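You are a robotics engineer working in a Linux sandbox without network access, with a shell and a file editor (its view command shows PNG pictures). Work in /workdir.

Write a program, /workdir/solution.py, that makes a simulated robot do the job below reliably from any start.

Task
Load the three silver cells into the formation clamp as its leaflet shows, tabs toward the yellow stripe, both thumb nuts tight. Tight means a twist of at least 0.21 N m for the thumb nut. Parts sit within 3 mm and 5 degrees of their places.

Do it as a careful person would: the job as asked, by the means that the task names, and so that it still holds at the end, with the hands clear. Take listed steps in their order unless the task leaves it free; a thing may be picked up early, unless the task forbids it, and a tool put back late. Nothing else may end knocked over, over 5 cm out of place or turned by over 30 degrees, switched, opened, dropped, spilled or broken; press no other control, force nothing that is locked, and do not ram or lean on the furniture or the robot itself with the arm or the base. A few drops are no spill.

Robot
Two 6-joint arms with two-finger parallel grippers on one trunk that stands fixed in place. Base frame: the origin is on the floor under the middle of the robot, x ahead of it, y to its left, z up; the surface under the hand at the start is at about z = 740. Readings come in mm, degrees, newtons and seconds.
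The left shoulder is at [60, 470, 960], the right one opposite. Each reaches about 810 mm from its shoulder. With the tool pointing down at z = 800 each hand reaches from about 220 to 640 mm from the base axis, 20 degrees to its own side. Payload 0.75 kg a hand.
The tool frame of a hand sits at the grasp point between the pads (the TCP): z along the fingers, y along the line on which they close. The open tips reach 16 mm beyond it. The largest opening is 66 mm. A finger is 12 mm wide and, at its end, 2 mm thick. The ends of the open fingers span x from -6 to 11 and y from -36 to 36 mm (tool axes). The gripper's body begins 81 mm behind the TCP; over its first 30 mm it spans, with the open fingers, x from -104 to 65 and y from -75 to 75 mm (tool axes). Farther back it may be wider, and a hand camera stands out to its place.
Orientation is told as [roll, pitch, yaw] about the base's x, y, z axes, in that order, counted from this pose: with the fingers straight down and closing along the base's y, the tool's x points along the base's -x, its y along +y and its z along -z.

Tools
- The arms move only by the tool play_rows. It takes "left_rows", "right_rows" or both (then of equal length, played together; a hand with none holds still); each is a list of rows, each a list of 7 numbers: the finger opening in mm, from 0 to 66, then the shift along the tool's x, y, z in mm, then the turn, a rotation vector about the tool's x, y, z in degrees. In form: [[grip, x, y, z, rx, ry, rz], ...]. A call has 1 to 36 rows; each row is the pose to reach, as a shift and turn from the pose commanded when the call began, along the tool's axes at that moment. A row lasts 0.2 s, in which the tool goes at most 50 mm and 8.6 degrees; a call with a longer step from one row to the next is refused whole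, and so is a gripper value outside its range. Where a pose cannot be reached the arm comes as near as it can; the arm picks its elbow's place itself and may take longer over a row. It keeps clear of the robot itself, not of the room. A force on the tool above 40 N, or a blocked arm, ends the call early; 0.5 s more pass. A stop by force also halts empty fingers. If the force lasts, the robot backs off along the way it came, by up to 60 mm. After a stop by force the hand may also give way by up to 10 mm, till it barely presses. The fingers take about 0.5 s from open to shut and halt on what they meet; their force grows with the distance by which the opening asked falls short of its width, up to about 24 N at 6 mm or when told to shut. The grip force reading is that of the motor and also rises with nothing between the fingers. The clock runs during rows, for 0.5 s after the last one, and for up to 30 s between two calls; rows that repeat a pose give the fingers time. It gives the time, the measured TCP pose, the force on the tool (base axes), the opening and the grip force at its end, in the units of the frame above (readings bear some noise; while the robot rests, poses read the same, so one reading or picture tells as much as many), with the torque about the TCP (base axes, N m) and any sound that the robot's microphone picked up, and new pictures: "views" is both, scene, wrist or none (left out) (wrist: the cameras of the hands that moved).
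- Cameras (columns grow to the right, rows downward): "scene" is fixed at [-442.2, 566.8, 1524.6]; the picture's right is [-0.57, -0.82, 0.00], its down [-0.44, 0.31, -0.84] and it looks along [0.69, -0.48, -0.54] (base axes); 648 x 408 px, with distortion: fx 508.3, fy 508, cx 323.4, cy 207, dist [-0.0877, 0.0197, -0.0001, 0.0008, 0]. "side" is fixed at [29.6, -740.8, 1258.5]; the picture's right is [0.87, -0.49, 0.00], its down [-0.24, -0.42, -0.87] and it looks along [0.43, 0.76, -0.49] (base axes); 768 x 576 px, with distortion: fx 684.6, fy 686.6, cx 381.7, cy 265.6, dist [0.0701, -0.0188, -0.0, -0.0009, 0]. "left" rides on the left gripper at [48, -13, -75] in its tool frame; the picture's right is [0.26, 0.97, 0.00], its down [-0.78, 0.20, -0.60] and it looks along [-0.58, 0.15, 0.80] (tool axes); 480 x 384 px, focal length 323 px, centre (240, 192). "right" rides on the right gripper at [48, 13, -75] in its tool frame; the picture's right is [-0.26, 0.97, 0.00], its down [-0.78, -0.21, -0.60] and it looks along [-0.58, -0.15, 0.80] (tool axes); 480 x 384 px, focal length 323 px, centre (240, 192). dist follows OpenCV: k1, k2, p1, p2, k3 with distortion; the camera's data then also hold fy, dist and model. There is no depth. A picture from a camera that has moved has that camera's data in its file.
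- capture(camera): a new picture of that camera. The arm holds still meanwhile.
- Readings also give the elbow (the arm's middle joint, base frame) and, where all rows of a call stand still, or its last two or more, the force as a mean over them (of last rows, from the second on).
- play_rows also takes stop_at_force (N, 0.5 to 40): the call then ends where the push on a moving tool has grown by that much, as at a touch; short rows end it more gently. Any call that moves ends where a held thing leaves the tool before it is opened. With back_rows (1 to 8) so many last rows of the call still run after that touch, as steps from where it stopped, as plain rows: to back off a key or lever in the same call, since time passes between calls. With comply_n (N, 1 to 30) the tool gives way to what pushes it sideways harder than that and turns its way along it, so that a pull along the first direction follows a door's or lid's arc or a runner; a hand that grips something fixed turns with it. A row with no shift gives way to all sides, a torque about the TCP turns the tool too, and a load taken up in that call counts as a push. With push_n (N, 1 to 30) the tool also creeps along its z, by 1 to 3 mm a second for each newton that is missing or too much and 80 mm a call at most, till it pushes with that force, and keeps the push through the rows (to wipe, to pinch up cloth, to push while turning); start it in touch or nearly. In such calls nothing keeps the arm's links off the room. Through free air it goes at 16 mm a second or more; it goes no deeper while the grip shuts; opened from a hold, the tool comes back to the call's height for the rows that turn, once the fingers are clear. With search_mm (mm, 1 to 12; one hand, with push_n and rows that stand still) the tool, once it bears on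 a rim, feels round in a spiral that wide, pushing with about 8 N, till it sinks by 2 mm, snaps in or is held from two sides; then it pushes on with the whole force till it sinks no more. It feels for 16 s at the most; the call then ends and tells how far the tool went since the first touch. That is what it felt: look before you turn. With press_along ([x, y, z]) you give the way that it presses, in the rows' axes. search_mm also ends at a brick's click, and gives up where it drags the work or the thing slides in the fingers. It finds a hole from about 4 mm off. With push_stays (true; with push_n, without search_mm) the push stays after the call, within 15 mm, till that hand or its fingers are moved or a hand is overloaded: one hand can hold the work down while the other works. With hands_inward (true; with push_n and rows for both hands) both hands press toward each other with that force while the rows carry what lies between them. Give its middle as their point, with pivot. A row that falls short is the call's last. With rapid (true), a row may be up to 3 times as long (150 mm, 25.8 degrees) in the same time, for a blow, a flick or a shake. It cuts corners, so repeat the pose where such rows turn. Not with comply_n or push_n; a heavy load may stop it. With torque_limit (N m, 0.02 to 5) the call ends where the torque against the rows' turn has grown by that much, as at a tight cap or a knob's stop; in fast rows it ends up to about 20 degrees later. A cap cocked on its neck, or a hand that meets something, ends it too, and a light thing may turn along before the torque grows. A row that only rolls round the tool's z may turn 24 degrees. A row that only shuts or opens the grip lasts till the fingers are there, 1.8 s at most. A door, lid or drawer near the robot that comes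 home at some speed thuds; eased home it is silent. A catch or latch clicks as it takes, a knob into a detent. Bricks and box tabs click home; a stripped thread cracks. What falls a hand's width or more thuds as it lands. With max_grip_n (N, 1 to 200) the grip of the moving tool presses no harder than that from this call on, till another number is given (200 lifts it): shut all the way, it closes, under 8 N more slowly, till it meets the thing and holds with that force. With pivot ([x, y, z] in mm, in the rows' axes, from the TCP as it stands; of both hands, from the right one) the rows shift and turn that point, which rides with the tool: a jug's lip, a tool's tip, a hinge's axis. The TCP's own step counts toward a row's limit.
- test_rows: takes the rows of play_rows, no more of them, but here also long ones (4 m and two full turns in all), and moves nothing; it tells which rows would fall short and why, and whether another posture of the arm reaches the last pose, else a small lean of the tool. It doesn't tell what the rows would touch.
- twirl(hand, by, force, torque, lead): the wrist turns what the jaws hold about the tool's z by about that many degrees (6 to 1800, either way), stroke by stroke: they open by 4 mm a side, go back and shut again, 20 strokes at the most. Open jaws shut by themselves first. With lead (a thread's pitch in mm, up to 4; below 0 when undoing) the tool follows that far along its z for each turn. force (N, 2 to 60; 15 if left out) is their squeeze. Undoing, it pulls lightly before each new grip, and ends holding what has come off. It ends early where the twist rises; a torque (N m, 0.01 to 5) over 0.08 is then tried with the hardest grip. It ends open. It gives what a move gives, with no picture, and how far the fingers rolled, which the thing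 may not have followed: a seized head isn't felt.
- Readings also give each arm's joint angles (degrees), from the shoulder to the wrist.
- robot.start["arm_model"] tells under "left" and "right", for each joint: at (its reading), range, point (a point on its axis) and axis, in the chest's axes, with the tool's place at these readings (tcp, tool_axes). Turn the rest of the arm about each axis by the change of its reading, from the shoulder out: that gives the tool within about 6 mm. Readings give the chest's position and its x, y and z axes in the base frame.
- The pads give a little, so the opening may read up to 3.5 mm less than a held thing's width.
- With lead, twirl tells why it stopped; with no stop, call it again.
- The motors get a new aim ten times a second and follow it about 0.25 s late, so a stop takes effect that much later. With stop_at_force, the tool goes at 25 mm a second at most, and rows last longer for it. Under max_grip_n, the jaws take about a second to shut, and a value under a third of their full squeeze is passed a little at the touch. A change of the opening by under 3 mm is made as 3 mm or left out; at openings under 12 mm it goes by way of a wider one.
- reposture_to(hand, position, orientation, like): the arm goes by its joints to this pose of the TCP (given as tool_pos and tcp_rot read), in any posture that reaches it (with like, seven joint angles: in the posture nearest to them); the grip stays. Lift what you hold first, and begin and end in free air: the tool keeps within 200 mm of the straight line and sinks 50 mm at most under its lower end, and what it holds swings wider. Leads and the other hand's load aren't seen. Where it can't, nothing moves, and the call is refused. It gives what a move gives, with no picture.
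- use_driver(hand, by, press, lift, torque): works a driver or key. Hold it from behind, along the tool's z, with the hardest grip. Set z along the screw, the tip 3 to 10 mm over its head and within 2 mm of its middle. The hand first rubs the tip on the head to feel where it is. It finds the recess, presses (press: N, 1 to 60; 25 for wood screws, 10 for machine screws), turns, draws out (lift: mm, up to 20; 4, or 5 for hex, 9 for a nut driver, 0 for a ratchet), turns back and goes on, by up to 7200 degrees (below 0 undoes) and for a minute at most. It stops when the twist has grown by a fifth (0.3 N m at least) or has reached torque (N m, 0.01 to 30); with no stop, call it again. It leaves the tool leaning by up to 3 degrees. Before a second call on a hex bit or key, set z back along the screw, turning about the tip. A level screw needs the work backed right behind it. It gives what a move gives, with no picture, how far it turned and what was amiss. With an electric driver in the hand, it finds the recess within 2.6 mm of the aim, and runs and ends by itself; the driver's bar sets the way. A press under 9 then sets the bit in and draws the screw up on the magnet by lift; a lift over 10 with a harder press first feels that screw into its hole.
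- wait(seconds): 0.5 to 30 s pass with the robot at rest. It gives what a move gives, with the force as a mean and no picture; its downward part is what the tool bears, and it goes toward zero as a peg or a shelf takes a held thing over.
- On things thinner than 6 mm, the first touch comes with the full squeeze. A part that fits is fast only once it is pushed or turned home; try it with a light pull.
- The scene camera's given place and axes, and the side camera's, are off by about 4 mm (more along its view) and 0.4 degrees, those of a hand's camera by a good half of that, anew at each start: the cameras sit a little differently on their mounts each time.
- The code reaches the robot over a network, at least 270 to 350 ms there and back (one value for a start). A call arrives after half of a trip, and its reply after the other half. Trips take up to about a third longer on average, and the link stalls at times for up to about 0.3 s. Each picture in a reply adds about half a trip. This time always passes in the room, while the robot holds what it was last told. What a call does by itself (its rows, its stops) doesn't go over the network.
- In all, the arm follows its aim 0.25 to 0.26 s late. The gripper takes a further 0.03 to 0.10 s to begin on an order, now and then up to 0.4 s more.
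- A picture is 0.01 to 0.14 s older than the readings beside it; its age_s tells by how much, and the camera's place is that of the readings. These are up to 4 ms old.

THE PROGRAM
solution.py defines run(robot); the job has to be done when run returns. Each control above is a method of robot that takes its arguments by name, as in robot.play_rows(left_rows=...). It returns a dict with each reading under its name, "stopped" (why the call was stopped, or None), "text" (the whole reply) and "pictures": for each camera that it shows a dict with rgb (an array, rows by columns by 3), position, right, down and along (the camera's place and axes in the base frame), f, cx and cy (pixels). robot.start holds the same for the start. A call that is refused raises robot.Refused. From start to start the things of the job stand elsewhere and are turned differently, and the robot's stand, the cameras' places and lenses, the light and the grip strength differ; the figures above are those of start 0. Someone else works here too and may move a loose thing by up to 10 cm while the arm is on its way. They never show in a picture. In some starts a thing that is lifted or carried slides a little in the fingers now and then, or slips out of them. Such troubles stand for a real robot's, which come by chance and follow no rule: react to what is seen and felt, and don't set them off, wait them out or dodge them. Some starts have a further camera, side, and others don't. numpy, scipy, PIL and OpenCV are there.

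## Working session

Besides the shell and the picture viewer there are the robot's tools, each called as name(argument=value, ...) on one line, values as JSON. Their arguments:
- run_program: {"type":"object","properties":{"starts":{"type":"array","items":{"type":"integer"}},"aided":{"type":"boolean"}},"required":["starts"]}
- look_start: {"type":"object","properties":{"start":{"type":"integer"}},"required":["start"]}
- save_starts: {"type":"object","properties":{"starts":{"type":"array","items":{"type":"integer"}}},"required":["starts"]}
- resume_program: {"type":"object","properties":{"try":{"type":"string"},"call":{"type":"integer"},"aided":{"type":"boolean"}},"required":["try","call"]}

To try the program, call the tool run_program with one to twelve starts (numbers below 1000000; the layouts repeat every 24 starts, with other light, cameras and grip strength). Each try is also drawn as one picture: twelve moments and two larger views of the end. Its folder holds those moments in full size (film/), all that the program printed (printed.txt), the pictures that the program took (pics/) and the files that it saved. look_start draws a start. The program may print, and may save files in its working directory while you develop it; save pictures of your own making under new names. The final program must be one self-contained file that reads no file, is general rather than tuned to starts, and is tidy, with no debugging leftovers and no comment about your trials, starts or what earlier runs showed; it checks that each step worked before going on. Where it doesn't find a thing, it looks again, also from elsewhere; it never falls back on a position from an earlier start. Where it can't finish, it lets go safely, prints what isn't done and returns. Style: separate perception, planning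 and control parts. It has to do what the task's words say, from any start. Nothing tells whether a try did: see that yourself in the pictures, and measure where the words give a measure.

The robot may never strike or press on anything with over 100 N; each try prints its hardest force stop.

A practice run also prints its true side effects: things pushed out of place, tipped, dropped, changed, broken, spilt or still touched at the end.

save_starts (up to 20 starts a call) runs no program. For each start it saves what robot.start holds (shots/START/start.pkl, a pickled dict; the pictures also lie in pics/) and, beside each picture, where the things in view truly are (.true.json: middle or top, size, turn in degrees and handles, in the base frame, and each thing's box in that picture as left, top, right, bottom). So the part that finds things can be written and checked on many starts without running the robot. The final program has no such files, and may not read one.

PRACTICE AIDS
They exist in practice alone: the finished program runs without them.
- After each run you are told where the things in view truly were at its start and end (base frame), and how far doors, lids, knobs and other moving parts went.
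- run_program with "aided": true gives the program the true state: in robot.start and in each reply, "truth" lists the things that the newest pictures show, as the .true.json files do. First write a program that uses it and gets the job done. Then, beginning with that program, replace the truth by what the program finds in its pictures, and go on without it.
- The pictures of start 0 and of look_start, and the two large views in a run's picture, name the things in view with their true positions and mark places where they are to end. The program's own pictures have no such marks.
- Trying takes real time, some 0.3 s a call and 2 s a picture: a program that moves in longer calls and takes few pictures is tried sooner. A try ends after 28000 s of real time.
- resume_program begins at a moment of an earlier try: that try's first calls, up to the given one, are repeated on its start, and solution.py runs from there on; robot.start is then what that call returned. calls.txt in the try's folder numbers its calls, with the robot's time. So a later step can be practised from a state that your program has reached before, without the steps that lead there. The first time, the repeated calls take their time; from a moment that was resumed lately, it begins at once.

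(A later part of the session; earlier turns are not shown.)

run_program(starts=[84,85,86,87,88,89,90,91,92,93,94,95])

```text
start 84: the program ran to its end; ended at 1808 s after 803 calls; force stops 0; side effects: none; picture: runs/038_start84/film.png
truly, at the start (base frame, mm): cell carrier middle [307.0, 135.0, 754.0], turned -90.0 degrees; bare pouch cell middle [296.0, -255.0, 758.0], turned -90.0 degrees; cell carrier middle [415.0, 135.0, 754.0], turned -90.0 degrees; bare pouch cell middle [404.0, -255.0, 758.0], turned -90.0 degrees; cell carrier middle [571.0, 157.0, 754.0], turned -84.0 degrees; bare pouch cell middle [512.0, -255.0, 758.0], turned -90.0 degrees; pressure plate middle [576.0, -103.0, 752.0], turned -87.0 degrees; die spring middle [231.0, -85.0, 752.0], turned -167.0 degrees; die spring middle [594.0, -313.0, 752.0], turned 149.0 degrees; bridge bar middle [290.0, -80.0, 752.0], turned -90.0 degrees; thumb nut middle [397.0, -386.0, 755.0], turned 31.0 degrees; thumb nut middle [496.0, -375.0, 755.0], turned 163.0 degrees; clamp base middle [421.0, -80.0, 800.0], turned -90.0 degrees; clamp kit board middle [415.0, -80.0, 748.0], turned -90.0 degrees; work t-shirt middle [434.0, -544.0, 786.0], its own corners (two of the hem, then the upper outer ends) [[392.0, -640.0, 742.0], [410.0, -610.0, 741.0], [474.0, -641.0, 770.0], [460.0, -639.0, 744.0]], the middle of its top edge [456.0, -485.0, 819.0], 12% lying open; clamp leaflet middle [751.0, -97.0, 873.0], turned -94.0 degrees
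truly, at the end (base frame, mm): cell carrier middle [423.0, -79.0, 769.0], turned -90.0 degrees; bare pouch cell middle [417.0, -80.0, 784.0], turned -90.0 degrees; cell carrier middle [424.0, -79.0, 780.0], turned -90.0 degrees; bare pouch cell middle [416.0, -80.0, 796.0], turned -90.0 degrees; cell carrier middle [423.0, -80.0, 792.0], turned -90.0 degrees; bare pouch cell middle [416.0, -79.0, 773.0], turned -91.0 degrees; pressure plate middle [424.0, -79.0, 802.0], turned -90.0 degrees; die spring middle [435.0, -150.0, 819.0], turned -162.0 degrees; die spring middle [436.0, -10.0, 819.0], turned 106.0 degrees; bridge bar middle [436.0, -80.0, 835.0], turned 90.0 degrees; thumb nut middle [435.0, -150.0, 846.0], turned 66.0 degrees; thumb nut middle [436.0, -10.0, 847.0], turned -9.0 degrees; work t-shirt middle [434.0, -544.0, 786.0], its own corners (two of the hem, then the upper outer ends) [[392.0, -640.0, 742.0], [410.0, -610.0, 741.0], [474.0, -641.0, 770.0], [460.0, -639.0, 744.0]], the middle of its top edge [456.0, -485.0, 819.0], 12% lying open; stop bar middle [593.0, 400.0, 836.0], turned -90.0 degrees; upper die shoe middle [587.0, 400.0, 813.0], turned -90.0 degrees; clamp base middle [421.0, -80.0, 800.0], turned -90.0 degrees
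the nut is not where it was; trying again
Done: the three cells are loaded and both thumb nuts are tight.
cpu 111

start 85: the program ran to its end; ended at 1860 s after 805 calls; force stops 0; side effects: none; picture: runs/038_start85/film.png
truly, at the start (base frame, mm): cell carrier middle [307.0, 185.0, 754.0], turned -90.0 degrees; bare pouch cell middle [296.0, -205.0, 758.0], turned -90.0 degrees; cell carrier middle [415.0, 185.0, 754.0], turned -90.0 degrees; bare pouch cell middle [404.0, -205.0, 758.0], turned -90.0 degrees; cell carrier middle [562.0, 239.0, 754.0], turned 77.0 degrees; bare pouch cell middle [512.0, -205.0, 758.0], turned -90.0 degrees; pressure plate middle [535.0, 22.0, 752.0], turned 92.0 degrees; die spring middle [295.0, -312.0, 760.0], turned -90.0 degrees; die spring middle [328.0, -329.0, 760.0], turned -91.0 degrees; bridge bar middle [320.0, 0.0, 752.0], turned 106.0 degrees; thumb nut middle [502.0, -350.0, 755.0], turned -89.0 degrees; thumb nut middle [593.0, -354.0, 748.0], turned 69.0 degrees; clamp base middle [421.0, -30.0, 800.0], turned -90.0 degrees; clamp kit board middle [415.0, -30.0, 748.0], turned -90.0 degrees; work t-shirt middle [434.0, -494.0, 786.0], its own corners (two of the hem, then the upper outer ends) [[392.0, -591.0, 742.0], [410.0, -560.0, 741.0], [473.0, -591.0, 770.0], [460.0, -589.0, 744.0]], the middle of its top edge [456.0, -435.0, 819.0], 12% lying open; knurled nut middle [542.0, 450.0, 795.0], turned -90.0 degrees
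truly, at the end (base frame, mm): cell carrier middle [424.0, -30.0, 780.0], turned -90.0 degrees; bare pouch cell middle [417.0, -30.0, 796.0], turned -90.0 degrees; cell carrier middle [424.0, -29.0, 769.0], turned -90.0 degrees; bare pouch cell middle [417.0, -29.0, 784.0], turned -90.0 degrees; cell carrier middle [423.0, -30.0, 792.0], turned -90.0 degrees; bare pouch cell middle [417.0, -29.0, 773.0], turned -90.0 degrees; pressure plate middle [424.0, -30.0, 803.0], turned -91.0 degrees; die spring middle [437.0, 40.0, 819.0], turned 30.0 degrees; die spring middle [436.0, -100.0, 819.0], turned -124.0 degrees; bridge bar middle [436.0, -30.0, 835.0], turned 89.0 degrees; thumb nut middle [436.0, 40.0, 847.0], turned -39.0 degrees; thumb nut middle [435.0, -100.0, 846.0], turned 80.0 degrees; work t-shirt middle [434.0, -494.0, 786.0], its own corners (two of the hem, then the upper outer ends) [[392.0, -591.0, 742.0], [410.0, -560.0, 741.0], [473.0, -591.0, 770.0], [460.0, -589.0, 744.0]], the middle of its top edge [456.0, -435.0, 819.0], 12% lying open; knurled nut middle [542.0, 450.0, 795.0], turned -90.0 degrees; stop bar middle [593.0, 450.0, 836.0], turned -90.0 degrees; keeper plate middle [560.0, 450.0, 784.0], turned -90.0 degrees
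something slipped out of the right hand; trying again
something slipped out of the left hand; trying again
the nut needs another grasp; trying again
a nut is not on its post; trying again
the nut is not where it was; trying again
Done: the three cells are loaded and both thumb nuts are tight.
cpu 117

start 86: the program ran to its end; ended at 1579 s after 679 calls; force stops 0; side effects: none; picture: runs/038_start86/film.png
truly, at the start (base frame, mm): cell carrier middle [307.0, 185.0, 754.0], turned -90.0 degrees; bare pouch cell middle [296.0, -205.0, 758.0], turned -90.0 degrees; cell carrier middle [422.0, 178.0, 754.0], turned 85.0 degrees; bare pouch cell middle [404.0, -205.0, 758.0], turned -90.0 degrees; cell carrier middle [523.0, 185.0, 754.0], turned -90.0 degrees; bare pouch cell middle [512.0, -205.0, 758.0], turned -90.0 degrees; pressure plate middle [535.0, -30.0, 752.0], turned -90.0 degrees; die spring middle [294.0, -291.0, 760.0], turned 105.0 degrees; die spring middle [403.0, -340.0, 760.0], turned 88.0 degrees; bridge bar middle [306.0, -1.0, 752.0], turned -93.0 degrees; thumb nut middle [542.0, -356.0, 752.0], turned 170.0 degrees; thumb nut middle [535.0, -303.0, 755.0], turned -175.0 degrees; clamp base middle [421.0, -30.0, 800.0], turned -90.0 degrees; clamp kit board middle [415.0, -30.0, 748.0], turned -90.0 degrees; work t-shirt middle [434.0, -494.0, 786.0], its own corners (two of the hem, then the upper outer ends) [[392.0, -591.0, 742.0], [410.0, -560.0, 741.0], [473.0, -591.0, 770.0], [460.0, -589.0, 744.0]], the middle of its top edge [456.0, -435.0, 819.0], 12% lying open
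truly, at the end (base frame, mm): cell carrier middle [422.0, -31.0, 793.0], turned -90.0 degrees; bare pouch cell middle [414.0, -31.0, 797.0], turned -90.0 degrees; cell carrier middle [422.0, -30.0, 781.0], turned -90.0 degrees; bare pouch cell middle [416.0, -30.0, 785.0], turned -91.0 degrees; cell carrier middle [421.0, -31.0, 769.0], turned -90.0 degrees; bare pouch cell middle [414.0, -31.0, 773.0], turned -90.0 degrees; pressure plate middle [423.0, -30.0, 803.0], turned -90.0 degrees; die spring middle [433.0, -101.0, 820.0], turned 124.0 degrees; die spring middle [434.0, 39.0, 820.0], turned -71.0 degrees; bridge bar middle [434.0, -30.0, 836.0], turned 89.0 degrees; thumb nut middle [434.0, -101.0, 847.0], turned 122.0 degrees; thumb nut middle [435.0, 39.0, 847.0], turned 82.0 degrees; work t-shirt middle [434.0, -494.0, 786.0], its own corners (two of the hem, then the upper outer ends) [[392.0, -591.0, 742.0], [410.0, -560.0, 741.0], [473.0, -591.0, 770.0], [460.0, -589.0, 744.0]], the middle of its top edge [456.0, -435.0, 819.0], 12% lying open; knurled nut middle [542.0, 450.0, 795.0], turned -90.0 degrees; stop bar middle [593.0, 450.0, 836.0], turned -90.0 degrees; upper die shoe middle [587.0, 450.0, 813.0], turned -90.0 degrees
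the left arm does not reach so far; trying again
the nut is not where it was; trying again
Done: the three cells are loaded and both thumb nuts are tight.
cpu 99

start 87: the program ran to its end; ended at 1919 s after 860 calls; force stops 0; side effects: none; picture: runs/038_start87/film.png
truly, at the start (base frame, mm): cell carrier middle [341.0, 173.0, 754.0], turned 66.0 degrees; bare pouch cell middle [346.0, -305.0, 758.0], turned -90.0 degrees; cell carrier middle [465.0, 85.0, 754.0], turned -90.0 degrees; bare pouch cell middle [454.0, -305.0, 758.0], turned -90.0 degrees; cell carrier middle [573.0, 85.0, 754.0], turned -90.0 degrees; bare pouch cell middle [562.0, -305.0, 758.0], turned -90.0 degrees; pressure plate middle [625.0, -107.0, 752.0], turned 92.0 degrees; die spring middle [283.0, -323.0, 752.0], turned -73.0 degrees; die spring middle [650.0, -250.0, 752.0], turned -165.0 degrees; bridge bar middle [341.0, -99.0, 752.0], turned -126.0 degrees; thumb nut middle [627.0, -388.0, 755.0], turned 17.0 degrees; thumb nut middle [498.0, -446.0, 755.0], turned -76.0 degrees; clamp base middle [471.0, -130.0, 800.0], turned -90.0 degrees; clamp kit board middle [465.0, -130.0, 748.0], turned -90.0 degrees; work t-shirt middle [484.0, -594.0, 786.0], its own corners (two of the hem, then the upper outer ends) [[442.0, -691.0, 742.0], [460.0, -660.0, 741.0], [523.0, -691.0, 770.0], [510.0, -689.0, 744.0]], the middle of its top edge [506.0, -535.0, 819.0], 12% lying open; clamp leaflet middle [811.0, -207.0, 873.0], turned -96.0 degrees
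truly, at the end (base frame, mm): cell carrier middle [474.0, -129.0, 769.0], turned -90.0 degrees; bare pouch cell middle [468.0, -130.0, 797.0], turned -90.0 degrees; cell carrier middle [474.0, -130.0, 780.0], turned -90.0 degrees; bare pouch cell middle [468.0, -129.0, 784.0], turned -90.0 degrees; cell carrier middle [474.0, -130.0, 792.0], turned -90.0 degrees; bare pouch cell middle [468.0, -128.0, 773.0], turned -90.0 degrees; pressure plate middle [474.0, -129.0, 803.0], turned -90.0 degrees; die spring middle [486.0, -59.0, 819.0], turned -165.0 degrees; die spring middle [486.0, -199.0, 819.0], turned -179.0 degrees; bridge bar middle [486.0, -129.0, 835.0], turned -90.0 degrees; thumb nut middle [486.0, -59.0, 847.0], turned 40.0 degrees; thumb nut middle [485.0, -199.0, 846.0], turned 156.0 degrees; work t-shirt middle [484.0, -594.0, 786.0], its own corners (two of the hem, then the upper outer ends) [[442.0, -691.0, 742.0], [460.0, -660.0, 741.0], [523.0, -691.0, 770.0], [510.0, -689.0, 744.0]], the middle of its top edge [506.0, -535.0, 819.0], 12% lying open; knurled nut middle [592.0, 350.0, 795.0], turned -90.0 degrees; stop bar middle [643.0, 350.0, 836.0], turned -90.0 degrees; keeper plate middle [610.0, 350.0, 784.0], turned -90.0 degrees
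something slipped out of the right hand; trying again
Done: the three cells are loaded and both thumb nuts are tight.
cpu 115

start 88: the program ran to its end; ended at 2118 s after 947 calls; force stops 0; side effects: none; picture: runs/038_start88/film.png
truly, at the start (base frame, mm): cell carrier middle [367.0, 126.0, 754.0], turned 105.0 degrees; bare pouch cell middle [396.0, -305.0, 758.0], turned -90.0 degrees; cell carrier middle [515.0, 85.0, 754.0], turned -90.0 degrees; bare pouch cell middle [504.0, -305.0, 758.0], turned -90.0 degrees; cell carrier middle [623.0, 85.0, 754.0], turned -90.0 degrees; bare pouch cell middle [612.0, -305.0, 758.0], turned -90.0 degrees; pressure plate middle [635.0, -130.0, 752.0], turned -90.0 degrees; die spring middle [333.0, -208.0, 752.0], turned -148.0 degrees; die spring middle [625.0, -394.0, 760.0], turned -150.0 degrees; bridge bar middle [390.0, -130.0, 752.0], turned -90.0 degrees; thumb nut middle [674.0, -387.0, 755.0], turned 135.0 degrees; thumb nut middle [537.0, -457.0, 751.0], turned 13.0 degrees; clamp base middle [521.0, -130.0, 800.0], turned -90.0 degrees; clamp kit board middle [515.0, -130.0, 748.0], turned -90.0 degrees; knurled nut middle [642.0, 350.0, 795.0], turned -90.0 degrees
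truly, at the end (base frame, mm): cell carrier middle [523.0, -130.0, 769.0], turned -91.0 degrees; bare pouch cell middle [516.0, -130.0, 773.0], turned -91.0 degrees; cell carrier middle [522.0, -129.0, 780.0], turned -91.0 degrees; bare pouch cell middle [514.0, -129.0, 784.0], turned -91.0 degrees; cell carrier middle [523.0, -130.0, 792.0], turned -91.0 degrees; bare pouch cell middle [517.0, -130.0, 796.0], turned -91.0 degrees; pressure plate middle [523.0, -129.0, 802.0], turned -91.0 degrees; die spring middle [536.0, -60.0, 819.0], turned 121.0 degrees; die spring middle [534.0, -200.0, 819.0], turned 146.0 degrees; bridge bar middle [535.0, -130.0, 835.0], turned -91.0 degrees; thumb nut middle [535.0, -60.0, 847.0], turned 157.0 degrees; thumb nut middle [533.0, -200.0, 846.0], turned 35.0 degrees; work t-shirt middle [534.0, -594.0, 786.0], its own corners (two of the hem, then the upper outer ends) [[492.0, -691.0, 742.0], [510.0, -660.0, 741.0], [573.0, -691.0, 770.0], [560.0, -689.0, 744.0]], the middle of its top edge [556.0, -535.0, 819.0], 12% lying open; knurled nut middle [642.0, 350.0, 795.0], turned -90.0 degrees; clamp base middle [520.0, -130.0, 800.0], turned -91.0 degrees; clamp kit board middle [515.0, -130.0, 748.0], turned -90.0 degrees
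the plate is not where it was; trying again
Done: the three cells are loaded and both thumb nuts are tight.
cpu 126

start 89: the program ran to its end; ended at 1719 s after 752 calls; force stops 0; side effects: none; picture: runs/038_start89/film.png
truly, at the start (base frame, mm): cell carrier middle [357.0, 185.0, 754.0], turned -90.0 degrees; bare pouch cell middle [346.0, -205.0, 758.0], turned -90.0 degrees; cell carrier middle [465.0, 185.0, 754.0], turned -90.0 degrees; bare pouch cell middle [454.0, -205.0, 758.0], turned -90.0 degrees; cell carrier middle [573.0, 185.0, 754.0], turned -90.0 degrees; bare pouch cell middle [562.0, -205.0, 758.0], turned -90.0 degrees; pressure plate middle [585.0, -30.0, 752.0], turned -90.0 degrees; die spring middle [298.0, -327.0, 760.0], turned 97.0 degrees; die spring middle [458.0, -307.0, 760.0], turned 79.0 degrees; bridge bar middle [337.0, -59.0, 752.0], turned -113.0 degrees; thumb nut middle [641.0, -268.0, 752.0], turned -36.0 degrees; thumb nut middle [434.0, -357.0, 751.0], turned 116.0 degrees; clamp base middle [471.0, -30.0, 800.0], turned -90.0 degrees; clamp kit board middle [465.0, -30.0, 748.0], turned -90.0 degrees
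truly, at the end (base frame, mm): cell carrier middle [478.0, -53.0, 793.0], turned -92.0 degrees; bare pouch cell middle [471.0, -53.0, 785.0], turned -92.0 degrees; cell carrier middle [478.0, -54.0, 781.0], turned -92.0 degrees; bare pouch cell middle [472.0, -53.0, 797.0], turned -92.0 degrees; cell carrier middle [478.0, -54.0, 769.0], turned -92.0 degrees; bare pouch cell middle [472.0, -54.0, 773.0], turned -92.0 degrees; pressure plate middle [478.0, -54.0, 804.0], turned -92.0 degrees; die spring middle [492.0, 15.0, 820.0], turned 156.0 degrees; die spring middle [487.0, -124.0, 820.0], turned -8.0 degrees; bridge bar middle [490.0, -54.0, 837.0], turned 88.0 degrees; thumb nut middle [492.0, 16.0, 848.0], turned -1.0 degrees; thumb nut middle [516.0, -243.0, 755.0], turned -111.0 degrees; work t-shirt middle [484.0, -494.0, 786.0], its own corners (two of the hem, then the upper outer ends) [[442.0, -590.0, 742.0], [460.0, -560.0, 741.0], [524.0, -591.0, 770.0], [510.0, -589.0, 744.0]], the middle of its top edge [506.0, -435.0, 819.0], 12% lying open; knurled nut middle [592.0, 450.0, 795.0], turned -90.0 degrees; keeper plate middle [609.0, 450.0, 784.0], turned -90.0 degrees; stop bar middle [643.0, 450.0, 836.0], turned -90.0 degrees
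a nut is not on its post; trying again
a nut is not on its post; trying again
a nut is not on its post; trying again
a nut is not on its post; trying again
Stopped: a nut could not be turned. Not done: tightening the nuts.
cpu 132

start 90: the program ran to its end; ended at 1974 s after 852 calls; force stops 0; side effects: none; picture: runs/038_start90/film.png
truly, at the start (base frame, mm): cell carrier middle [357.0, 185.0, 754.0], turned -90.0 degrees; bare pouch cell middle [346.0, -205.0, 758.0], turned -90.0 degrees; cell carrier middle [465.0, 185.0, 754.0], turned -90.0 degrees; bare pouch cell middle [454.0, -205.0, 758.0], turned -90.0 degrees; cell carrier middle [596.0, 180.0, 754.0], turned -106.0 degrees; bare pouch cell middle [562.0, -205.0, 758.0], turned -90.0 degrees; pressure plate middle [585.0, -30.0, 752.0], turned -90.0 degrees; die spring middle [336.0, -362.0, 752.0], turned 35.0 degrees; die spring middle [402.0, -349.0, 760.0], turned -87.0 degrees; bridge bar middle [287.0, -37.0, 750.0], turned 97.0 degrees; thumb nut middle [643.0, -240.0, 751.0], turned -10.0 degrees; thumb nut middle [569.0, -339.0, 755.0], turned 128.0 degrees; clamp base middle [471.0, -30.0, 800.0], turned -90.0 degrees; work t-shirt middle [484.0, -494.0, 786.0], its own corners (two of the hem, then the upper outer ends) [[442.0, -591.0, 742.0], [460.0, -560.0, 741.0], [523.0, -591.0, 770.0], [510.0, -589.0, 744.0]], the middle of its top edge [506.0, -435.0, 819.0], 12% lying open; clamp kit board middle [465.0, -30.0, 748.0], turned -90.0 degrees; clamp leaflet middle [783.0, -104.0, 873.0], turned -93.0 degrees
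truly, at the end (base frame, mm): cell carrier middle [474.0, -31.0, 792.0], turned -90.0 degrees; bare pouch cell middle [468.0, -31.0, 784.0], turned -90.0 degrees; cell carrier middle [474.0, -32.0, 780.0], turned -90.0 degrees; bare pouch cell middle [468.0, -31.0, 796.0], turned -91.0 degrees; cell carrier middle [474.0, -32.0, 769.0], turned -90.0 degrees; bare pouch cell middle [466.0, -32.0, 773.0], turned -90.0 degrees; pressure plate middle [474.0, -32.0, 802.0], turned -90.0 degrees; die spring middle [486.0, 39.0, 819.0], turned 131.0 degrees; die spring middle [485.0, -102.0, 818.0], turned 48.0 degrees; bridge bar middle [486.0, -32.0, 835.0], turned 89.0 degrees; thumb nut middle [485.0, -102.0, 846.0], turned -61.0 degrees; thumb nut middle [486.0, 38.0, 847.0], turned -93.0 degrees; work t-shirt middle [484.0, -494.0, 786.0], its own corners (two of the hem, then the upper outer ends) [[442.0, -591.0, 742.0], [460.0, -560.0, 741.0], [523.0, -591.0, 770.0], [510.0, -589.0, 744.0]], the middle of its top edge [506.0, -435.0, 819.0], 12% lying open; knurled nut middle [592.0, 450.0, 795.0], turned -90.0 degrees; keeper plate middle [610.0, 450.0, 784.0], turned -90.0 degrees; stop bar middle [643.0, 450.0, 836.0], turned -90.0 degrees
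the bar needs another grasp; trying again
Done: the three cells are loaded and both thumb nuts are tight.
cpu 115

start 91: the program ran to its end; ended at 2060 s after 904 calls; force stops 0; side effects: none; picture: runs/038_start91/film.png
truly, at the start (base frame, mm): cell carrier middle [357.0, 235.0, 754.0], turned -90.0 degrees; bare pouch cell middle [346.0, -155.0, 758.0], turned -90.0 degrees; cell carrier middle [465.0, 235.0, 754.0], turned -90.0 degrees; bare pouch cell middle [454.0, -155.0, 758.0], turned -90.0 degrees; cell carrier middle [573.0, 235.0, 754.0], turned -90.0 degrees; bare pouch cell middle [562.0, -155.0, 758.0], turned -90.0 degrees; pressure plate middle [585.0, 20.0, 752.0], turned -90.0 degrees; die spring middle [380.0, 35.0, 760.0], turned 42.0 degrees; die spring middle [662.0, -295.0, 749.0], turned 95.0 degrees; bridge bar middle [289.0, 40.0, 750.0], turned -83.0 degrees; thumb nut middle [463.0, -282.0, 755.0], turned -152.0 degrees; thumb nut middle [392.0, -52.0, 755.0], turned 102.0 degrees; clamp base middle [471.0, 20.0, 800.0], turned -90.0 degrees; clamp kit board middle [465.0, 20.0, 748.0], turned -90.0 degrees; work t-shirt middle [484.0, -444.0, 786.0], its own corners (two of the hem, then the upper outer ends) [[442.0, -541.0, 742.0], [460.0, -510.0, 741.0], [523.0, -541.0, 770.0], [510.0, -539.0, 744.0]], the middle of its top edge [506.0, -385.0, 819.0], 12% lying open
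truly, at the end (base frame, mm): cell carrier middle [473.0, 21.0, 792.0], turned -90.0 degrees; bare pouch cell middle [467.0, 20.0, 772.0], turned -91.0 degrees; cell carrier middle [473.0, 21.0, 780.0], turned -90.0 degrees; bare pouch cell middle [465.0, 20.0, 797.0], turned -90.0 degrees; cell carrier middle [473.0, 20.0, 768.0], turned -91.0 degrees; bare pouch cell middle [465.0, 20.0, 785.0], turned -90.0 degrees; pressure plate middle [473.0, 21.0, 803.0], turned -90.0 degrees; die spring middle [486.0, 91.0, 819.0], turned -10.0 degrees; die spring middle [485.0, -48.0, 819.0], turned -39.0 degrees; bridge bar middle [485.0, 21.0, 836.0], turned 90.0 degrees; thumb nut middle [484.0, -49.0, 846.0], turned -99.0 degrees; thumb nut middle [485.0, 91.0, 847.0], turned 84.0 degrees; work t-shirt middle [484.0, -444.0, 786.0], its own corners (two of the hem, then the upper outer ends) [[442.0, -541.0, 742.0], [460.0, -510.0, 741.0], [523.0, -541.0, 770.0], [510.0, -539.0, 744.0]], the middle of its top edge [506.0, -385.0, 819.0], 12% lying open; knurled nut middle [592.0, 500.0, 795.0], turned -90.0 degrees; keeper plate middle [610.0, 500.0, 784.0], turned -90.0 degrees; stop bar middle [643.0, 500.0, 836.0], turned -90.0 degrees
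the spring is not where it was; trying again
a nut is not on its post; trying again
a nut is not on its post; trying again
Done: the three cells are loaded and both thumb nuts are tight.
cpu 125

start 92: the program ran to its end; ended at 1859 s after 818 calls; force stops 0; side effects: none; picture: runs/038_start92/film.png
truly, at the start (base frame, mm): cell carrier middle [339.0, 181.0, 754.0], turned 67.0 degrees; bare pouch cell middle [346.0, -305.0, 758.0], turned -90.0 degrees; cell carrier middle [465.0, 85.0, 754.0], turned -90.0 degrees; bare pouch cell middle [454.0, -305.0, 758.0], turned -90.0 degrees; cell carrier middle [579.0, 166.0, 754.0], turned 73.0 degrees; bare pouch cell middle [562.0, -305.0, 758.0], turned -90.0 degrees; pressure plate middle [585.0, -130.0, 752.0], turned -90.0 degrees; die spring middle [280.0, -411.0, 752.0], turned -125.0 degrees; die spring middle [584.0, -449.0, 760.0], turned -18.0 degrees; bridge bar middle [354.0, -159.0, 752.0], turned 114.0 degrees; thumb nut middle [487.0, -387.0, 755.0], turned 9.0 degrees; thumb nut middle [645.0, -375.0, 748.0], turned -108.0 degrees; clamp base middle [471.0, -130.0, 800.0], turned -90.0 degrees; clamp kit board middle [465.0, -130.0, 748.0], turned -90.0 degrees; work t-shirt middle [484.0, -594.0, 786.0], its own corners (two of the hem, then the upper outer ends) [[442.0, -691.0, 742.0], [460.0, -660.0, 741.0], [523.0, -691.0, 770.0], [510.0, -689.0, 744.0]], the middle of its top edge [506.0, -535.0, 819.0], 12% lying open; clamp leaflet middle [800.0, -120.0, 873.0], turned -88.0 degrees
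truly, at the end (base frame, mm): cell carrier middle [472.0, -129.0, 769.0], turned -90.0 degrees; bare pouch cell middle [466.0, -129.0, 773.0], turned -90.0 degrees; cell carrier middle [473.0, -130.0, 780.0], turned -90.0 degrees; bare pouch cell middle [466.0, -130.0, 784.0], turned -90.0 degrees; cell carrier middle [473.0, -130.0, 792.0], turned -90.0 degrees; bare pouch cell middle [466.0, -130.0, 796.0], turned -90.0 degrees; pressure plate middle [472.0, -130.0, 802.0], turned -90.0 degrees; die spring middle [485.0, -200.0, 818.0], turned 89.0 degrees; die spring middle [484.0, -60.0, 819.0], turned 163.0 degrees; bridge bar middle [485.0, -130.0, 835.0], turned 90.0 degrees; thumb nut middle [484.0, -60.0, 847.0], turned -142.0 degrees; thumb nut middle [484.0, -200.0, 846.0], turned -4.0 degrees; work t-shirt middle [484.0, -594.0, 786.0], its own corners (two of the hem, then the upper outer ends) [[442.0, -691.0, 742.0], [460.0, -660.0, 741.0], [523.0, -691.0, 770.0], [510.0, -689.0, 744.0]], the middle of its top edge [506.0, -535.0, 819.0], 12% lying open; knurled nut middle [592.0, 350.0, 795.0], turned -90.0 degrees; stop bar middle [643.0, 350.0, 836.0], turned -90.0 degrees; keeper plate middle [610.0, 350.0, 784.0], turned -90.0 degrees
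the carrier is not down on the stack; trying again
the nut is not where it was; trying again
Done: the three cells are loaded and both thumb nuts are tight.
cpu 120

start 93: the program ran to its end; ended at 1906 s after 836 calls; force stops 0; side effects: none; picture: runs/038_start93/film.png
truly, at the start (base frame, mm): cell carrier middle [340.0, 206.0, 754.0], turned 77.0 degrees; bare pouch cell middle [346.0, -205.0, 758.0], turned -90.0 degrees; cell carrier middle [469.0, 276.0, 754.0], turned -81.0 degrees; bare pouch cell middle [454.0, -205.0, 758.0], turned -90.0 degrees; cell carrier middle [573.0, 185.0, 754.0], turned -90.0 degrees; bare pouch cell middle [562.0, -205.0, 758.0], turned -90.0 degrees; pressure plate middle [585.0, -30.0, 752.0], turned -90.0 degrees; die spring middle [377.0, -30.0, 760.0], turned 94.0 degrees; die spring middle [387.0, -298.0, 760.0], turned 149.0 degrees; bridge bar middle [340.0, -30.0, 752.0], turned -90.0 degrees; thumb nut middle [631.0, -331.0, 755.0], turned -122.0 degrees; thumb nut middle [559.0, -317.0, 755.0], turned -160.0 degrees; clamp base middle [471.0, -30.0, 800.0], turned -90.0 degrees; clamp kit board middle [465.0, -30.0, 748.0], turned -90.0 degrees
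truly, at the end (base frame, mm): cell carrier middle [474.0, -32.0, 780.0], turned -90.0 degrees; bare pouch cell middle [466.0, -31.0, 796.0], turned -90.0 degrees; cell carrier middle [474.0, -32.0, 792.0], turned -90.0 degrees; bare pouch cell middle [468.0, -31.0, 784.0], turned -90.0 degrees; cell carrier middle [474.0, -32.0, 769.0], turned -90.0 degrees; bare pouch cell middle [468.0, -32.0, 773.0], turned -90.0 degrees; pressure plate middle [474.0, -31.0, 803.0], turned -91.0 degrees; die spring middle [487.0, 38.0, 819.0], turned 112.0 degrees; die spring middle [486.0, -102.0, 819.0], turned 106.0 degrees; bridge bar middle [486.0, -32.0, 835.0], turned -90.0 degrees; thumb nut middle [485.0, -102.0, 846.0], turned 105.0 degrees; thumb nut middle [486.0, 38.0, 847.0], turned 20.0 degrees; work t-shirt middle [484.0, -494.0, 786.0], its own corners (two of the hem, then the upper outer ends) [[442.0, -591.0, 742.0], [460.0, -560.0, 741.0], [523.0, -591.0, 770.0], [510.0, -589.0, 744.0]], the middle of its top edge [506.0, -435.0, 819.0], 12% lying open; knurled nut middle [592.0, 450.0, 795.0], turned -90.0 degrees; keeper plate middle [610.0, 450.0, 784.0], turned -90.0 degrees; stop bar middle [643.0, 450.0, 836.0], turned -90.0 degrees
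the carrier is not where it was; trying again
Done: the three cells are loaded and both thumb nuts are tight.
cpu 115

start 94: the program ran to its end; ended at 1944 s after 869 calls; force stops 0; side effects: none; picture: runs/038_start94/film.png
truly, at the start (base frame, mm): cell carrier middle [314.0, 169.0, 754.0], turned 96.0 degrees; bare pouch cell middle [346.0, -305.0, 758.0], turned -90.0 degrees; cell carrier middle [490.0, 163.0, 754.0], turned 90.0 degrees; bare pouch cell middle [454.0, -305.0, 758.0], turned -90.0 degrees; cell carrier middle [587.0, 64.0, 754.0], turned 87.0 degrees; bare pouch cell middle [562.0, -305.0, 758.0], turned -90.0 degrees; pressure plate middle [585.0, -130.0, 752.0], turned -90.0 degrees; die spring middle [298.0, -379.0, 760.0], turned 139.0 degrees; die spring middle [606.0, -431.0, 760.0], turned 28.0 degrees; bridge bar middle [340.0, -130.0, 752.0], turned -90.0 degrees; thumb nut middle [643.0, -380.0, 751.0], turned 77.0 degrees; thumb nut middle [556.0, -444.0, 755.0], turned -137.0 degrees; clamp base middle [471.0, -130.0, 800.0], turned -90.0 degrees; clamp kit board middle [465.0, -130.0, 748.0], turned -90.0 degrees; knurled nut middle [592.0, 350.0, 795.0], turned -90.0 degrees
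truly, at the end (base frame, mm): cell carrier middle [474.0, -129.0, 780.0], turned -90.0 degrees; bare pouch cell middle [468.0, -129.0, 784.0], turned -90.0 degrees; cell carrier middle [474.0, -129.0, 769.0], turned -90.0 degrees; bare pouch cell middle [468.0, -128.0, 796.0], turned -90.0 degrees; cell carrier middle [474.0, -129.0, 792.0], turned -90.0 degrees; bare pouch cell middle [468.0, -129.0, 773.0], turned -90.0 degrees; pressure plate middle [474.0, -129.0, 802.0], turned -90.0 degrees; die spring middle [487.0, -199.0, 819.0], turned -56.0 degrees; die spring middle [486.0, -59.0, 819.0], turned -70.0 degrees; bridge bar middle [486.0, -129.0, 835.0], turned -90.0 degrees; thumb nut middle [486.0, -199.0, 846.0], turned 37.0 degrees; thumb nut middle [486.0, -59.0, 847.0], turned 60.0 degrees; work t-shirt middle [484.0, -593.0, 786.0], its own corners (two of the hem, then the upper outer ends) [[442.0, -690.0, 742.0], [460.0, -660.0, 741.0], [524.0, -691.0, 770.0], [510.0, -689.0, 744.0]], the middle of its top edge [506.0, -535.0, 819.0], 12% lying open; knurled nut middle [592.0, 350.0, 795.0], turned -90.0 degrees; clamp base middle [472.0, -129.0, 800.0], turned -90.0 degrees; keeper plate middle [609.0, 350.0, 784.0], turned -90.0 degrees
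Done: the three cells are loaded and both thumb nuts are tight.
cpu 127

start 95: the program ran to its end; ended at 1711 s after 761 calls; force stops 0; side effects: none; picture: runs/038_start95/film.png
truly, at the start (base frame, mm): cell carrier middle [306.0, 136.0, 754.0], turned 89.0 degrees; bare pouch cell middle [346.0, -305.0, 758.0], turned -90.0 degrees; cell carrier middle [427.0, 166.0, 754.0], turned 75.0 degrees; bare pouch cell middle [454.0, -305.0, 758.0], turned -90.0 degrees; cell carrier middle [573.0, 85.0, 754.0], turned -90.0 degrees; bare pouch cell middle [562.0, -305.0, 758.0], turned -90.0 degrees; pressure plate middle [585.0, -130.0, 752.0], turned -90.0 degrees; die spring middle [301.0, -89.0, 760.0], turned 179.0 degrees; die spring middle [387.0, -429.0, 760.0], turned 126.0 degrees; bridge bar middle [340.0, -130.0, 752.0], turned -90.0 degrees; thumb nut middle [552.0, -389.0, 755.0], turned -72.0 degrees; thumb nut middle [629.0, -526.0, 747.0], turned -73.0 degrees; work t-shirt middle [484.0, -594.0, 786.0], its own corners (two of the hem, then the upper outer ends) [[442.0, -691.0, 742.0], [460.0, -660.0, 741.0], [523.0, -691.0, 770.0], [510.0, -689.0, 744.0]], the middle of its top edge [506.0, -535.0, 819.0], 12% lying open; clamp base middle [471.0, -130.0, 800.0], turned -90.0 degrees; clamp kit board middle [465.0, -130.0, 748.0], turned -90.0 degrees; knurled nut middle [592.0, 350.0, 795.0], turned -90.0 degrees
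truly, at the end (base frame, mm): cell carrier middle [472.0, -130.0, 769.0], turned -91.0 degrees; bare pouch cell middle [466.0, -130.0, 773.0], turned -91.0 degrees; cell carrier middle [472.0, -130.0, 780.0], turned -91.0 degrees; bare pouch cell middle [466.0, -130.0, 797.0], turned -91.0 degrees; cell carrier middle [472.0, -131.0, 792.0], turned -91.0 degrees; bare pouch cell middle [466.0, -130.0, 784.0], turned -91.0 degrees; pressure plate middle [472.0, -130.0, 803.0], turned -91.0 degrees; die spring middle [483.0, -200.0, 819.0], turned -62.0 degrees; die spring middle [485.0, -61.0, 819.0], turned -34.0 degrees; bridge bar middle [484.0, -131.0, 835.0], turned -91.0 degrees; thumb nut middle [484.0, -61.0, 847.0], turned -130.0 degrees; thumb nut middle [483.0, -201.0, 846.0], turned 146.0 degrees; work t-shirt middle [484.0, -594.0, 786.0], its own corners (two of the hem, then the upper outer ends) [[442.0, -691.0, 742.0], [460.0, -660.0, 741.0], [523.0, -691.0, 770.0], [510.0, -689.0, 744.0]], the middle of its top edge [506.0, -535.0, 819.0], 12% lying open; knurled nut middle [592.0, 350.0, 795.0], turned -90.0 degrees; stop bar middle [643.0, 350.0, 836.0], turned -90.0 degrees; keeper plate middle [610.0, 350.0, 784.0], turned -90.0 degrees
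Done: the three cells are loaded and both thumb nuts are tight.
cpu 109
```

```bash
cd /workdir; for d in runs/038_*; do [ -d $d/raw ] || cp -rl $d/pics $d/raw; done; cat dev/lg.sh; grep -n -E "CKPT|plan ===|SETBACK|etback|find_clamp" runs/038_start89/log.txt | cut -c1-220 | tail -30
```

```text
#!/bin/bash
# lg.sh run from to [width]: log lines between two call numbers
awk -v a=$2 -v b=$3 '{split(substr($1,2),x,"/"); if (x[1]+0>=a && x[1]+0<=b) print}' /workdir/runs/$1/log.txt | grep -v -E "CKPT|TEXT" | sed -E 's/ t[0-9]+\]/]/; s/ \([0-9]+ calls\)//; s/, / /g' | cut -c1-${4:-200}
276:[256/90 t0] CKPT 256 ('cell', 0, 47)
277:[256/90 t0] plan === cell right grip(0, -12.0, 2) lean 20 skew 0 cost 3.5 final True (-12.4 -176.8 6.8 y0.1 t0.2) -> (2.8 -0.2 47.0 y-2.2 t0.0) (0 calls)
303:[277/98 t0] CKPT 277 ('plate', 0, 51.5)
304:[277/98 t0] plan === plate right grip(0, -12.0, 4.5) lean 36 skew 16 cost 19.9 final True (111.6 -0.4 0.7 y-0.2 t0.2) -> (2.8 0.2 51.5 y-2.2 t0.0) (0 calls)
337:[306/108 t0] CKPT 306 ('spring', 70, 59.5)
338:[306/108 t0] plan === spring right grip(0, 0, 14) lean 0 skew 0 cost 6.6 final False (-188.4 -298.6 -0.9 y29.6 t0.0) -> (-165.0 55.0 0.0 y105.0 t0.0) (0 calls)
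356:[325/113 t0] plan === spring left grip(0, 0, 14) lean 16 skew 0 cost 1.5 final True (-166.1 54.8 -0.2 y45.0 t0.8) -> (5.8 69.6 59.5 y27.8 t0.0) (0 calls)
386:[352/122 t0] CKPT 352 ('spring', -70, 59.5)
387:[352/122 t0] plan === spring right grip(0, 0, 14) lean 8 skew 0 cost 0.4 final True (-27.1 -278.5 -0.8 y-176.2 t0.0) -> (0.5 -70.1 59.5 y87.8 t0.0) (0 calls)
424:[384/133 t0] CKPT 384 ('bar', 0, 85.2)
425:[384/133 t0] plan === bar right grip(0, 0, 4.5) lean 16 skew 0 cost 4.8 final True (-148.7 -29.5 -0.2 y-23.5 t0.0) -> (3.0 -0.4 85.2 y177.8 t0.0) (0 calls)
452:[407/141 t0] CKPT 407 ('nut', 70, 99.0)
453:[407/141 t0] plan === nut right grip(0, 0, 9.5) lean 40 skew 24 cost 19.3 final False (151.3 -238.5 -1.5 y96.8 t48.7) -> (-95.0 90.0 0.0 y135.0 t0.0) (0 calls)
471:[428/146 t0] plan === nut left grip(0, 0, 9.5) lean 16 skew 0 cost 6.4 final True (-100.0 89.1 -0.7 y-28.6 t0.3) -> (5.8 70.0 99.0 y-107.2 t0.0) (0 calls)
495:[450/153 t0] CKPT 450 wind
670:[632/182 t1427] CKPT 632 ('nut', -70, 99.0)
671:[632/182 t1427] plan === nut right grip(0, 0, 9.5) lean 40 skew 24 cost 13.9 final False (-50.9 -323.1 -3.3 y9.3 t45.1) -> (10.0 -260.0 0.0 y90.0 t0.0) (0 calls)
689:[655/187 t0] plan === nut right grip(0, 0, 9.5) lean 4 skew 0 cost 0.7 final True (9.4 -259.7 0.1 y-45.3 t0.0) -> (0.1 -69.8 99.0 y-17.1 t0.0) (0 calls)
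716:[683/195 t0] CKPT 683 wind
723:[692/197 t0] !!! SETBACK a nut is not on its post
729:[700/200 t0] find_clamp !!! (3.9 -24.6 -0.1 y-1.9 t0.0) (6 calls)
735:[709/202 t0] !!! SETBACK a nut is not on its post
741:[717/205 t0] find_clamp !!! (4.1 -24.2 -0.0 y-2.0 t0.0) (6 calls)
747:[726/207 t0] !!! SETBACK a nut is not on its post
753:[734/210 t0] find_clamp !!! (4.2 -23.9 -0.0 y-2.0 t0.0) (6 calls)
759:[743/212 t0] !!! SETBACK a nut is not on its post
765:[751/215 t0] find_clamp !!! (4.1 -23.9 -0.0 y-1.9 t0.0) (6 calls)
766:[751/215 t0] !!! SETBACK a nut could not be turned
781:    raise Setback("a nut could not be turned")
782:<run_path>.Setback: a nut could not be turned
```

View /workdir/runs/038_start89/film.png

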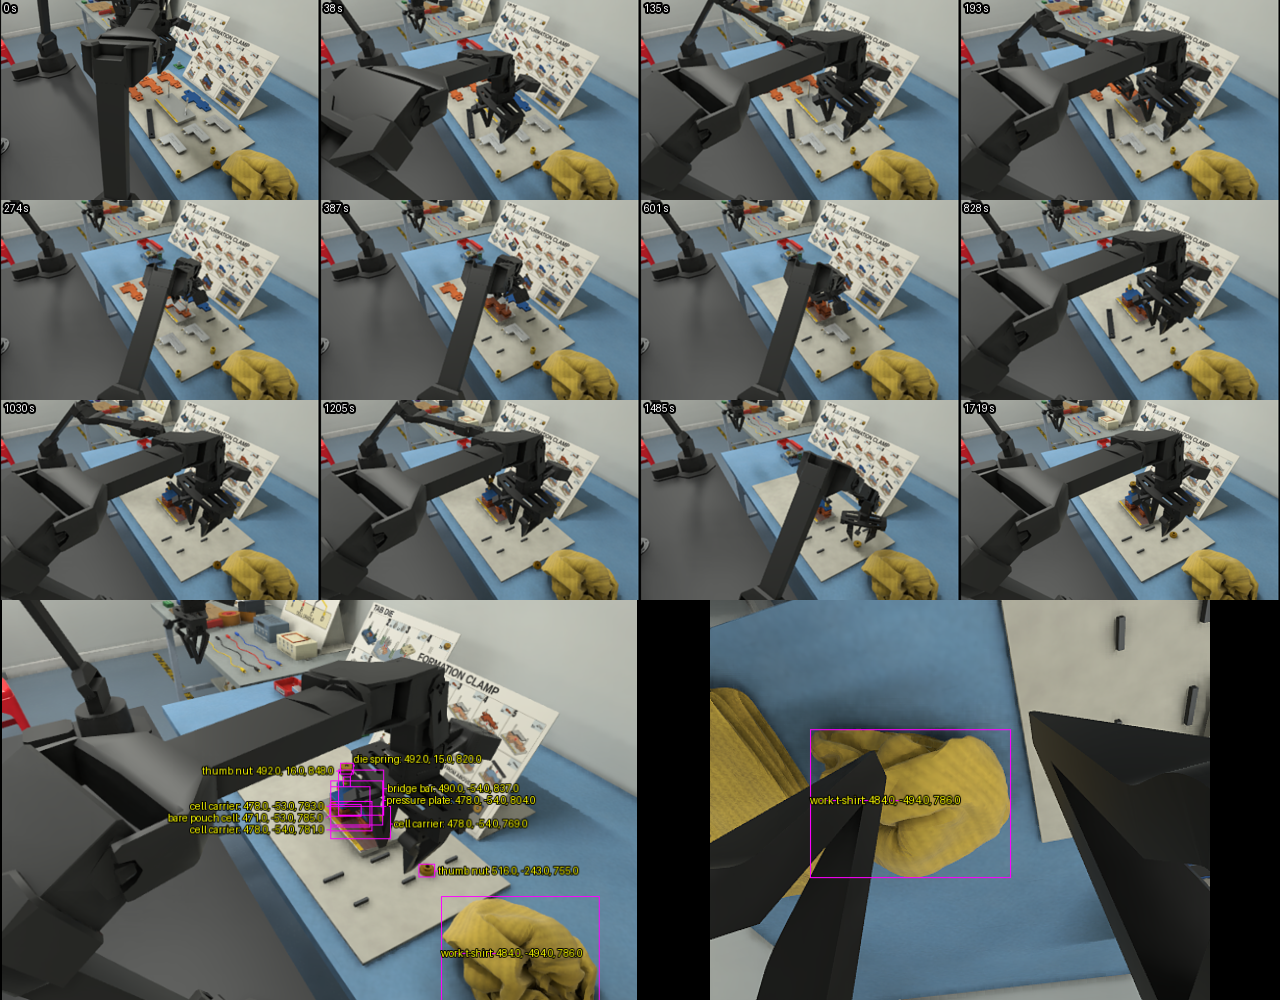

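```bash
cd /workdir && dev/lg.sh 038_start89 655 702 260; sed -n '676,694p' runs/038_start89/calls.txt | cut -c1-260; cat dev/ov.py
```

```text
[655/187] look r (17 -258 48) corr 0.0 0.1 -0.1 nut 93/93 | 
[655/187] plan === nut right grip(0 0 9.5) lean 4 skew 0 cost 0.7 final True (9.4 -259.7 0.1 y-45.3 t0.0) -> (0.1 -69.8 99.0 y-17.1 t0.0)
[657/188] look r (10 -260 50) corr -0.5 0.9 -0.5 boa 56/56 nut 83/93 | 
[658/188] glide [1.2 -0.6 1.7] [0.1 -0.6 0.2]
[659/189] look r (11 -260 23) corr 0.0 0.2 0.4 boa 52/52 nut 89/93 | 
[662/189] align True [-1.1 -0.4 -1.2] [0.2 0.1 -0.0]
[663/189] glide [2.3 0.6 0.2] [-0.0 -0.0 0.1]
[664/189] sink [3.2 0.9 0.6] [0.1 -0.5 -0.0] z=4.6 F=[1.6 0.0 2.6]
[665/189] set_grip (0 200) -> 29.0 f=33.1
[666/189] glide [-3.1 -0.6 -6.1] [-0.3 1.0 0.1]
[667/190]   held 66/69 change [-0.2 -0.3 0.1] [0.5 -0.4 -0.1] open 29.0
[667/190] look r (10 -259 27) corr 0.1 0.2 0.2 boa 43/43 nut 66/69 | nut(7.9 -260.9 21.4 y-45.2 t1.5)
[669/191]   held 62/70 change [0.0 -0.0 -0.1] [0.2 -0.0 -0.0] open 29.0
[669/191] look r (-2 -67 126) corr -0.6 -0.2 0.5 boa 66/66 bas 83/120 car 21/24 pla 48/62 bar 59/60 nut 62/70 nut 15/21 | bas(3.6 0.2 0.1 y-2.1 t0.1) pla(3.0 0.4 51.9 y-2.0 t0.3) bar(3.9 0.2 84.2 y177.9 t0.4) nut(-2.2 -70.2 120.9 y-17.1 t0.4)
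[670/191] glide [1.1 1.3 1.1] [0.2 -0.5 0.4]
[671/192]   held 67/69 change [-0.0 -0.0 0.0] [0.1 -0.0 -0.0] open 29.0
[671/192] look r (3 -66 117) corr 0.1 -0.1 0.2 boa 64/64 bas 79/114 car 19/21 pla 60/62 bar 62/64 nut 67/69 nut 14/17 | bas(3.6 0.3 0.1 y-2.1 t0.1) pla(3.1 0.4 52.0 y-2.0 t0.2) bar(4.0 0.2 84.1 y178.0 t0.3) nut(2.3 -68.5 112.2 y-16.7 t0.5)
[674/192] align True [-1.2 -0.8 -1.6] [-0.1 0.6 -0.2]
[675/192] feel [0.9 1.0 2.8] [0.3 0.4 -0.0] z=100.8 F=[-7.7 -6.5 -0.7]
[676/193]   held 68/69 change [0.1 0.0 0.0] [-0.2 0.6 -0.0] open 29.0
[676/193] look r (2 -66 106) corr -0.1 -0.2 0.1 boa 62/62 bas 82/118 car 17/21 pla 38/59 bar 59/62 nut 68/69 nut 15/17 | bas(3.6 0.4 -0.0 y-2.1 t0.2) pla(3.2 0.4 52.0 y-2.1 t0.2) bar(4.1 0.4 84.0 y178.0 t0.2) nut(1.8 -68.9 100.9 y-17.1 t0.8)
[678/194]   held 65/67 change [-0.9 -0.0 -1.1] [-0.2 1.7 0.0] open 28.0
[678/194] look r (2 -67 103) corr -0.0 0.2 -0.1 boa 60/60 bas 84/119 car 18/21 pla 38/41 bar 60/63 nut 65/67 nut 16/21 | bas(3.7 0.3 -0.1 y-2.0 t0.2) pla(3.3 0.4 52.0 y-2.0 t0.2) bar(4.1 0.4 84.0 y178.0 t0.2) nut(1.3 -68.9 98.5 y-15.9 t0.1)
[679/194] screw (60 15)[0.25] -> 60 False tips [2.8 0.1 3.6] tw=0.07 open 28.0
[681/194] set_grip (44.0,) -> 44.4 f=1.0
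[682/194] glide [-11.5 -7.4 -27.5] [-2.8 3.2 0.2]
[683/195] look r (-6 -81 95) corr 1.3 1.7 -0.5 boa 26/26 bas 22/22 car 39/40 pla 48/54 bar 22/29 spr 19/19 nut 84/88 | car(3.9 0.1 15.0 y-2.6 t0.4) pla(3.3 0.3 52.0 y-2.3 t0.2)
[683/195] stroke_for ('right' '(-2.3 -70.8 120.1 y0.0 t180.0)' 240)
[689/195] idle_twist 0.104
[690/196] look r (13 -80 138) corr -1.6 0.4 -0.1 boa 34/34 bas 70/142 car 11/52 pla 23/95 bar 66/87 nut 16/93 | bas(4.2 0.2 -0.1 y-2.1 t0.2) bar(3.7 -0.2 84.1 y178.0 t0.2)
[691/196] glide [6.3 -6.0 3.8] [0.1 -0.5 -0.5]
[692/197] look r (7 -76 107) corr -0.3 0.0 -0.3 boa 32/32 bas 7/44 car 13/46 pla 19/72 bar 43/60 spr 0/17 nut 8/92 | bar(3.7 -0.2 84.2 y178.2 t0.3)
[692/197] !!! SETBACK a nut is not on its post
[693/197] set_grip (46.0,) -> 47.2 f=0.0
[694/197] glide [0.5 0.9 0.7] [0.2 -0.1 -0.0]
[696/198] look r (-108 -42 179) corr -0.8 -0.3 -0.4 boa 76/76 bas 118/246 car 1/34 pla 17/107 bar 55/92 spr 0/30 nut 5/93 | bas(4.5 0.3 0.0 y-2.0 t0.2) bar(4.3 -0.2 84.4 y178.1 t0.4)
[698/199] look r (-55 -84 178) corr -0.2 0.4 0.3 boa 99/100 bas 101/260 car 4/57 pla 15/116 bar 63/109 spr 0/16 spr 0/16 nut 7/77 nut 5/93 | bas(4.5 0.3 0.0 y-2.0 t0.2) bar(4.6 -0.7 84.4 y178.2 t0.4)
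[700/200] look r (-147 22 160) corr -0.3 0.4 -0.2 bas 98/167 car 13/52 pla 20/105 bar 95/105 spr 0/24 spr 0/17 nut 46/75 nut 21/62 | bas(4.5 0.3 0.1 y-2.0 t0.2) bar(4.8 -0.7 84.4 y178.2 t0.7) nut(3.3 -69.6 100.9 y0.1 t0.0)
[700/200] find_clamp !!! (3.9 -24.6 -0.1 y-1.9 t0.0)
[700/200] stroke_for ('right' '(-0.4 -95.1 123.0 y0.0 t180.0)' 240)
676 1516.7 s capture
677 1535.0 s play_rows
678 1535.4 s capture
679 1542.5 s play_rows
680 1543.8 s play_rows
681 1545.5 s play_rows
682 1547.5 s play_rows
683 1547.9 s capture
684 1556.2 s play_rows
685 1557.5 s play_rows
686 1558.9 s play_rows
687 1560.3 s play_rows
688 1561.9 s play_rows
689 1563.5 s play_rows
690 1563.8 s capture
691 1566.8 s play_rows
692 1567.2 s capture
693 1569.2 s play_rows
694 1571.7 s play_rows
import sys,glob,cv2; sys.path.insert(0,'/workdir/dev')
from mont import mont
run,cols,k=sys.argv[1],int(sys.argv[2]),float(sys.argv[3]); ims=[]
for n in sys.argv[4:]:
    im=cv2.resize(cv2.imread('%s/ov_%03d.jpg'%(run,int(n))),None,fx=k,fy=k,interpolation=cv2.INTER_AREA); cv2.putText(im,n,(4,18),0,.6,(0,255,255),2); ims.append(im)
mont(ims,cols,'/workdir/pics/m.png')
```

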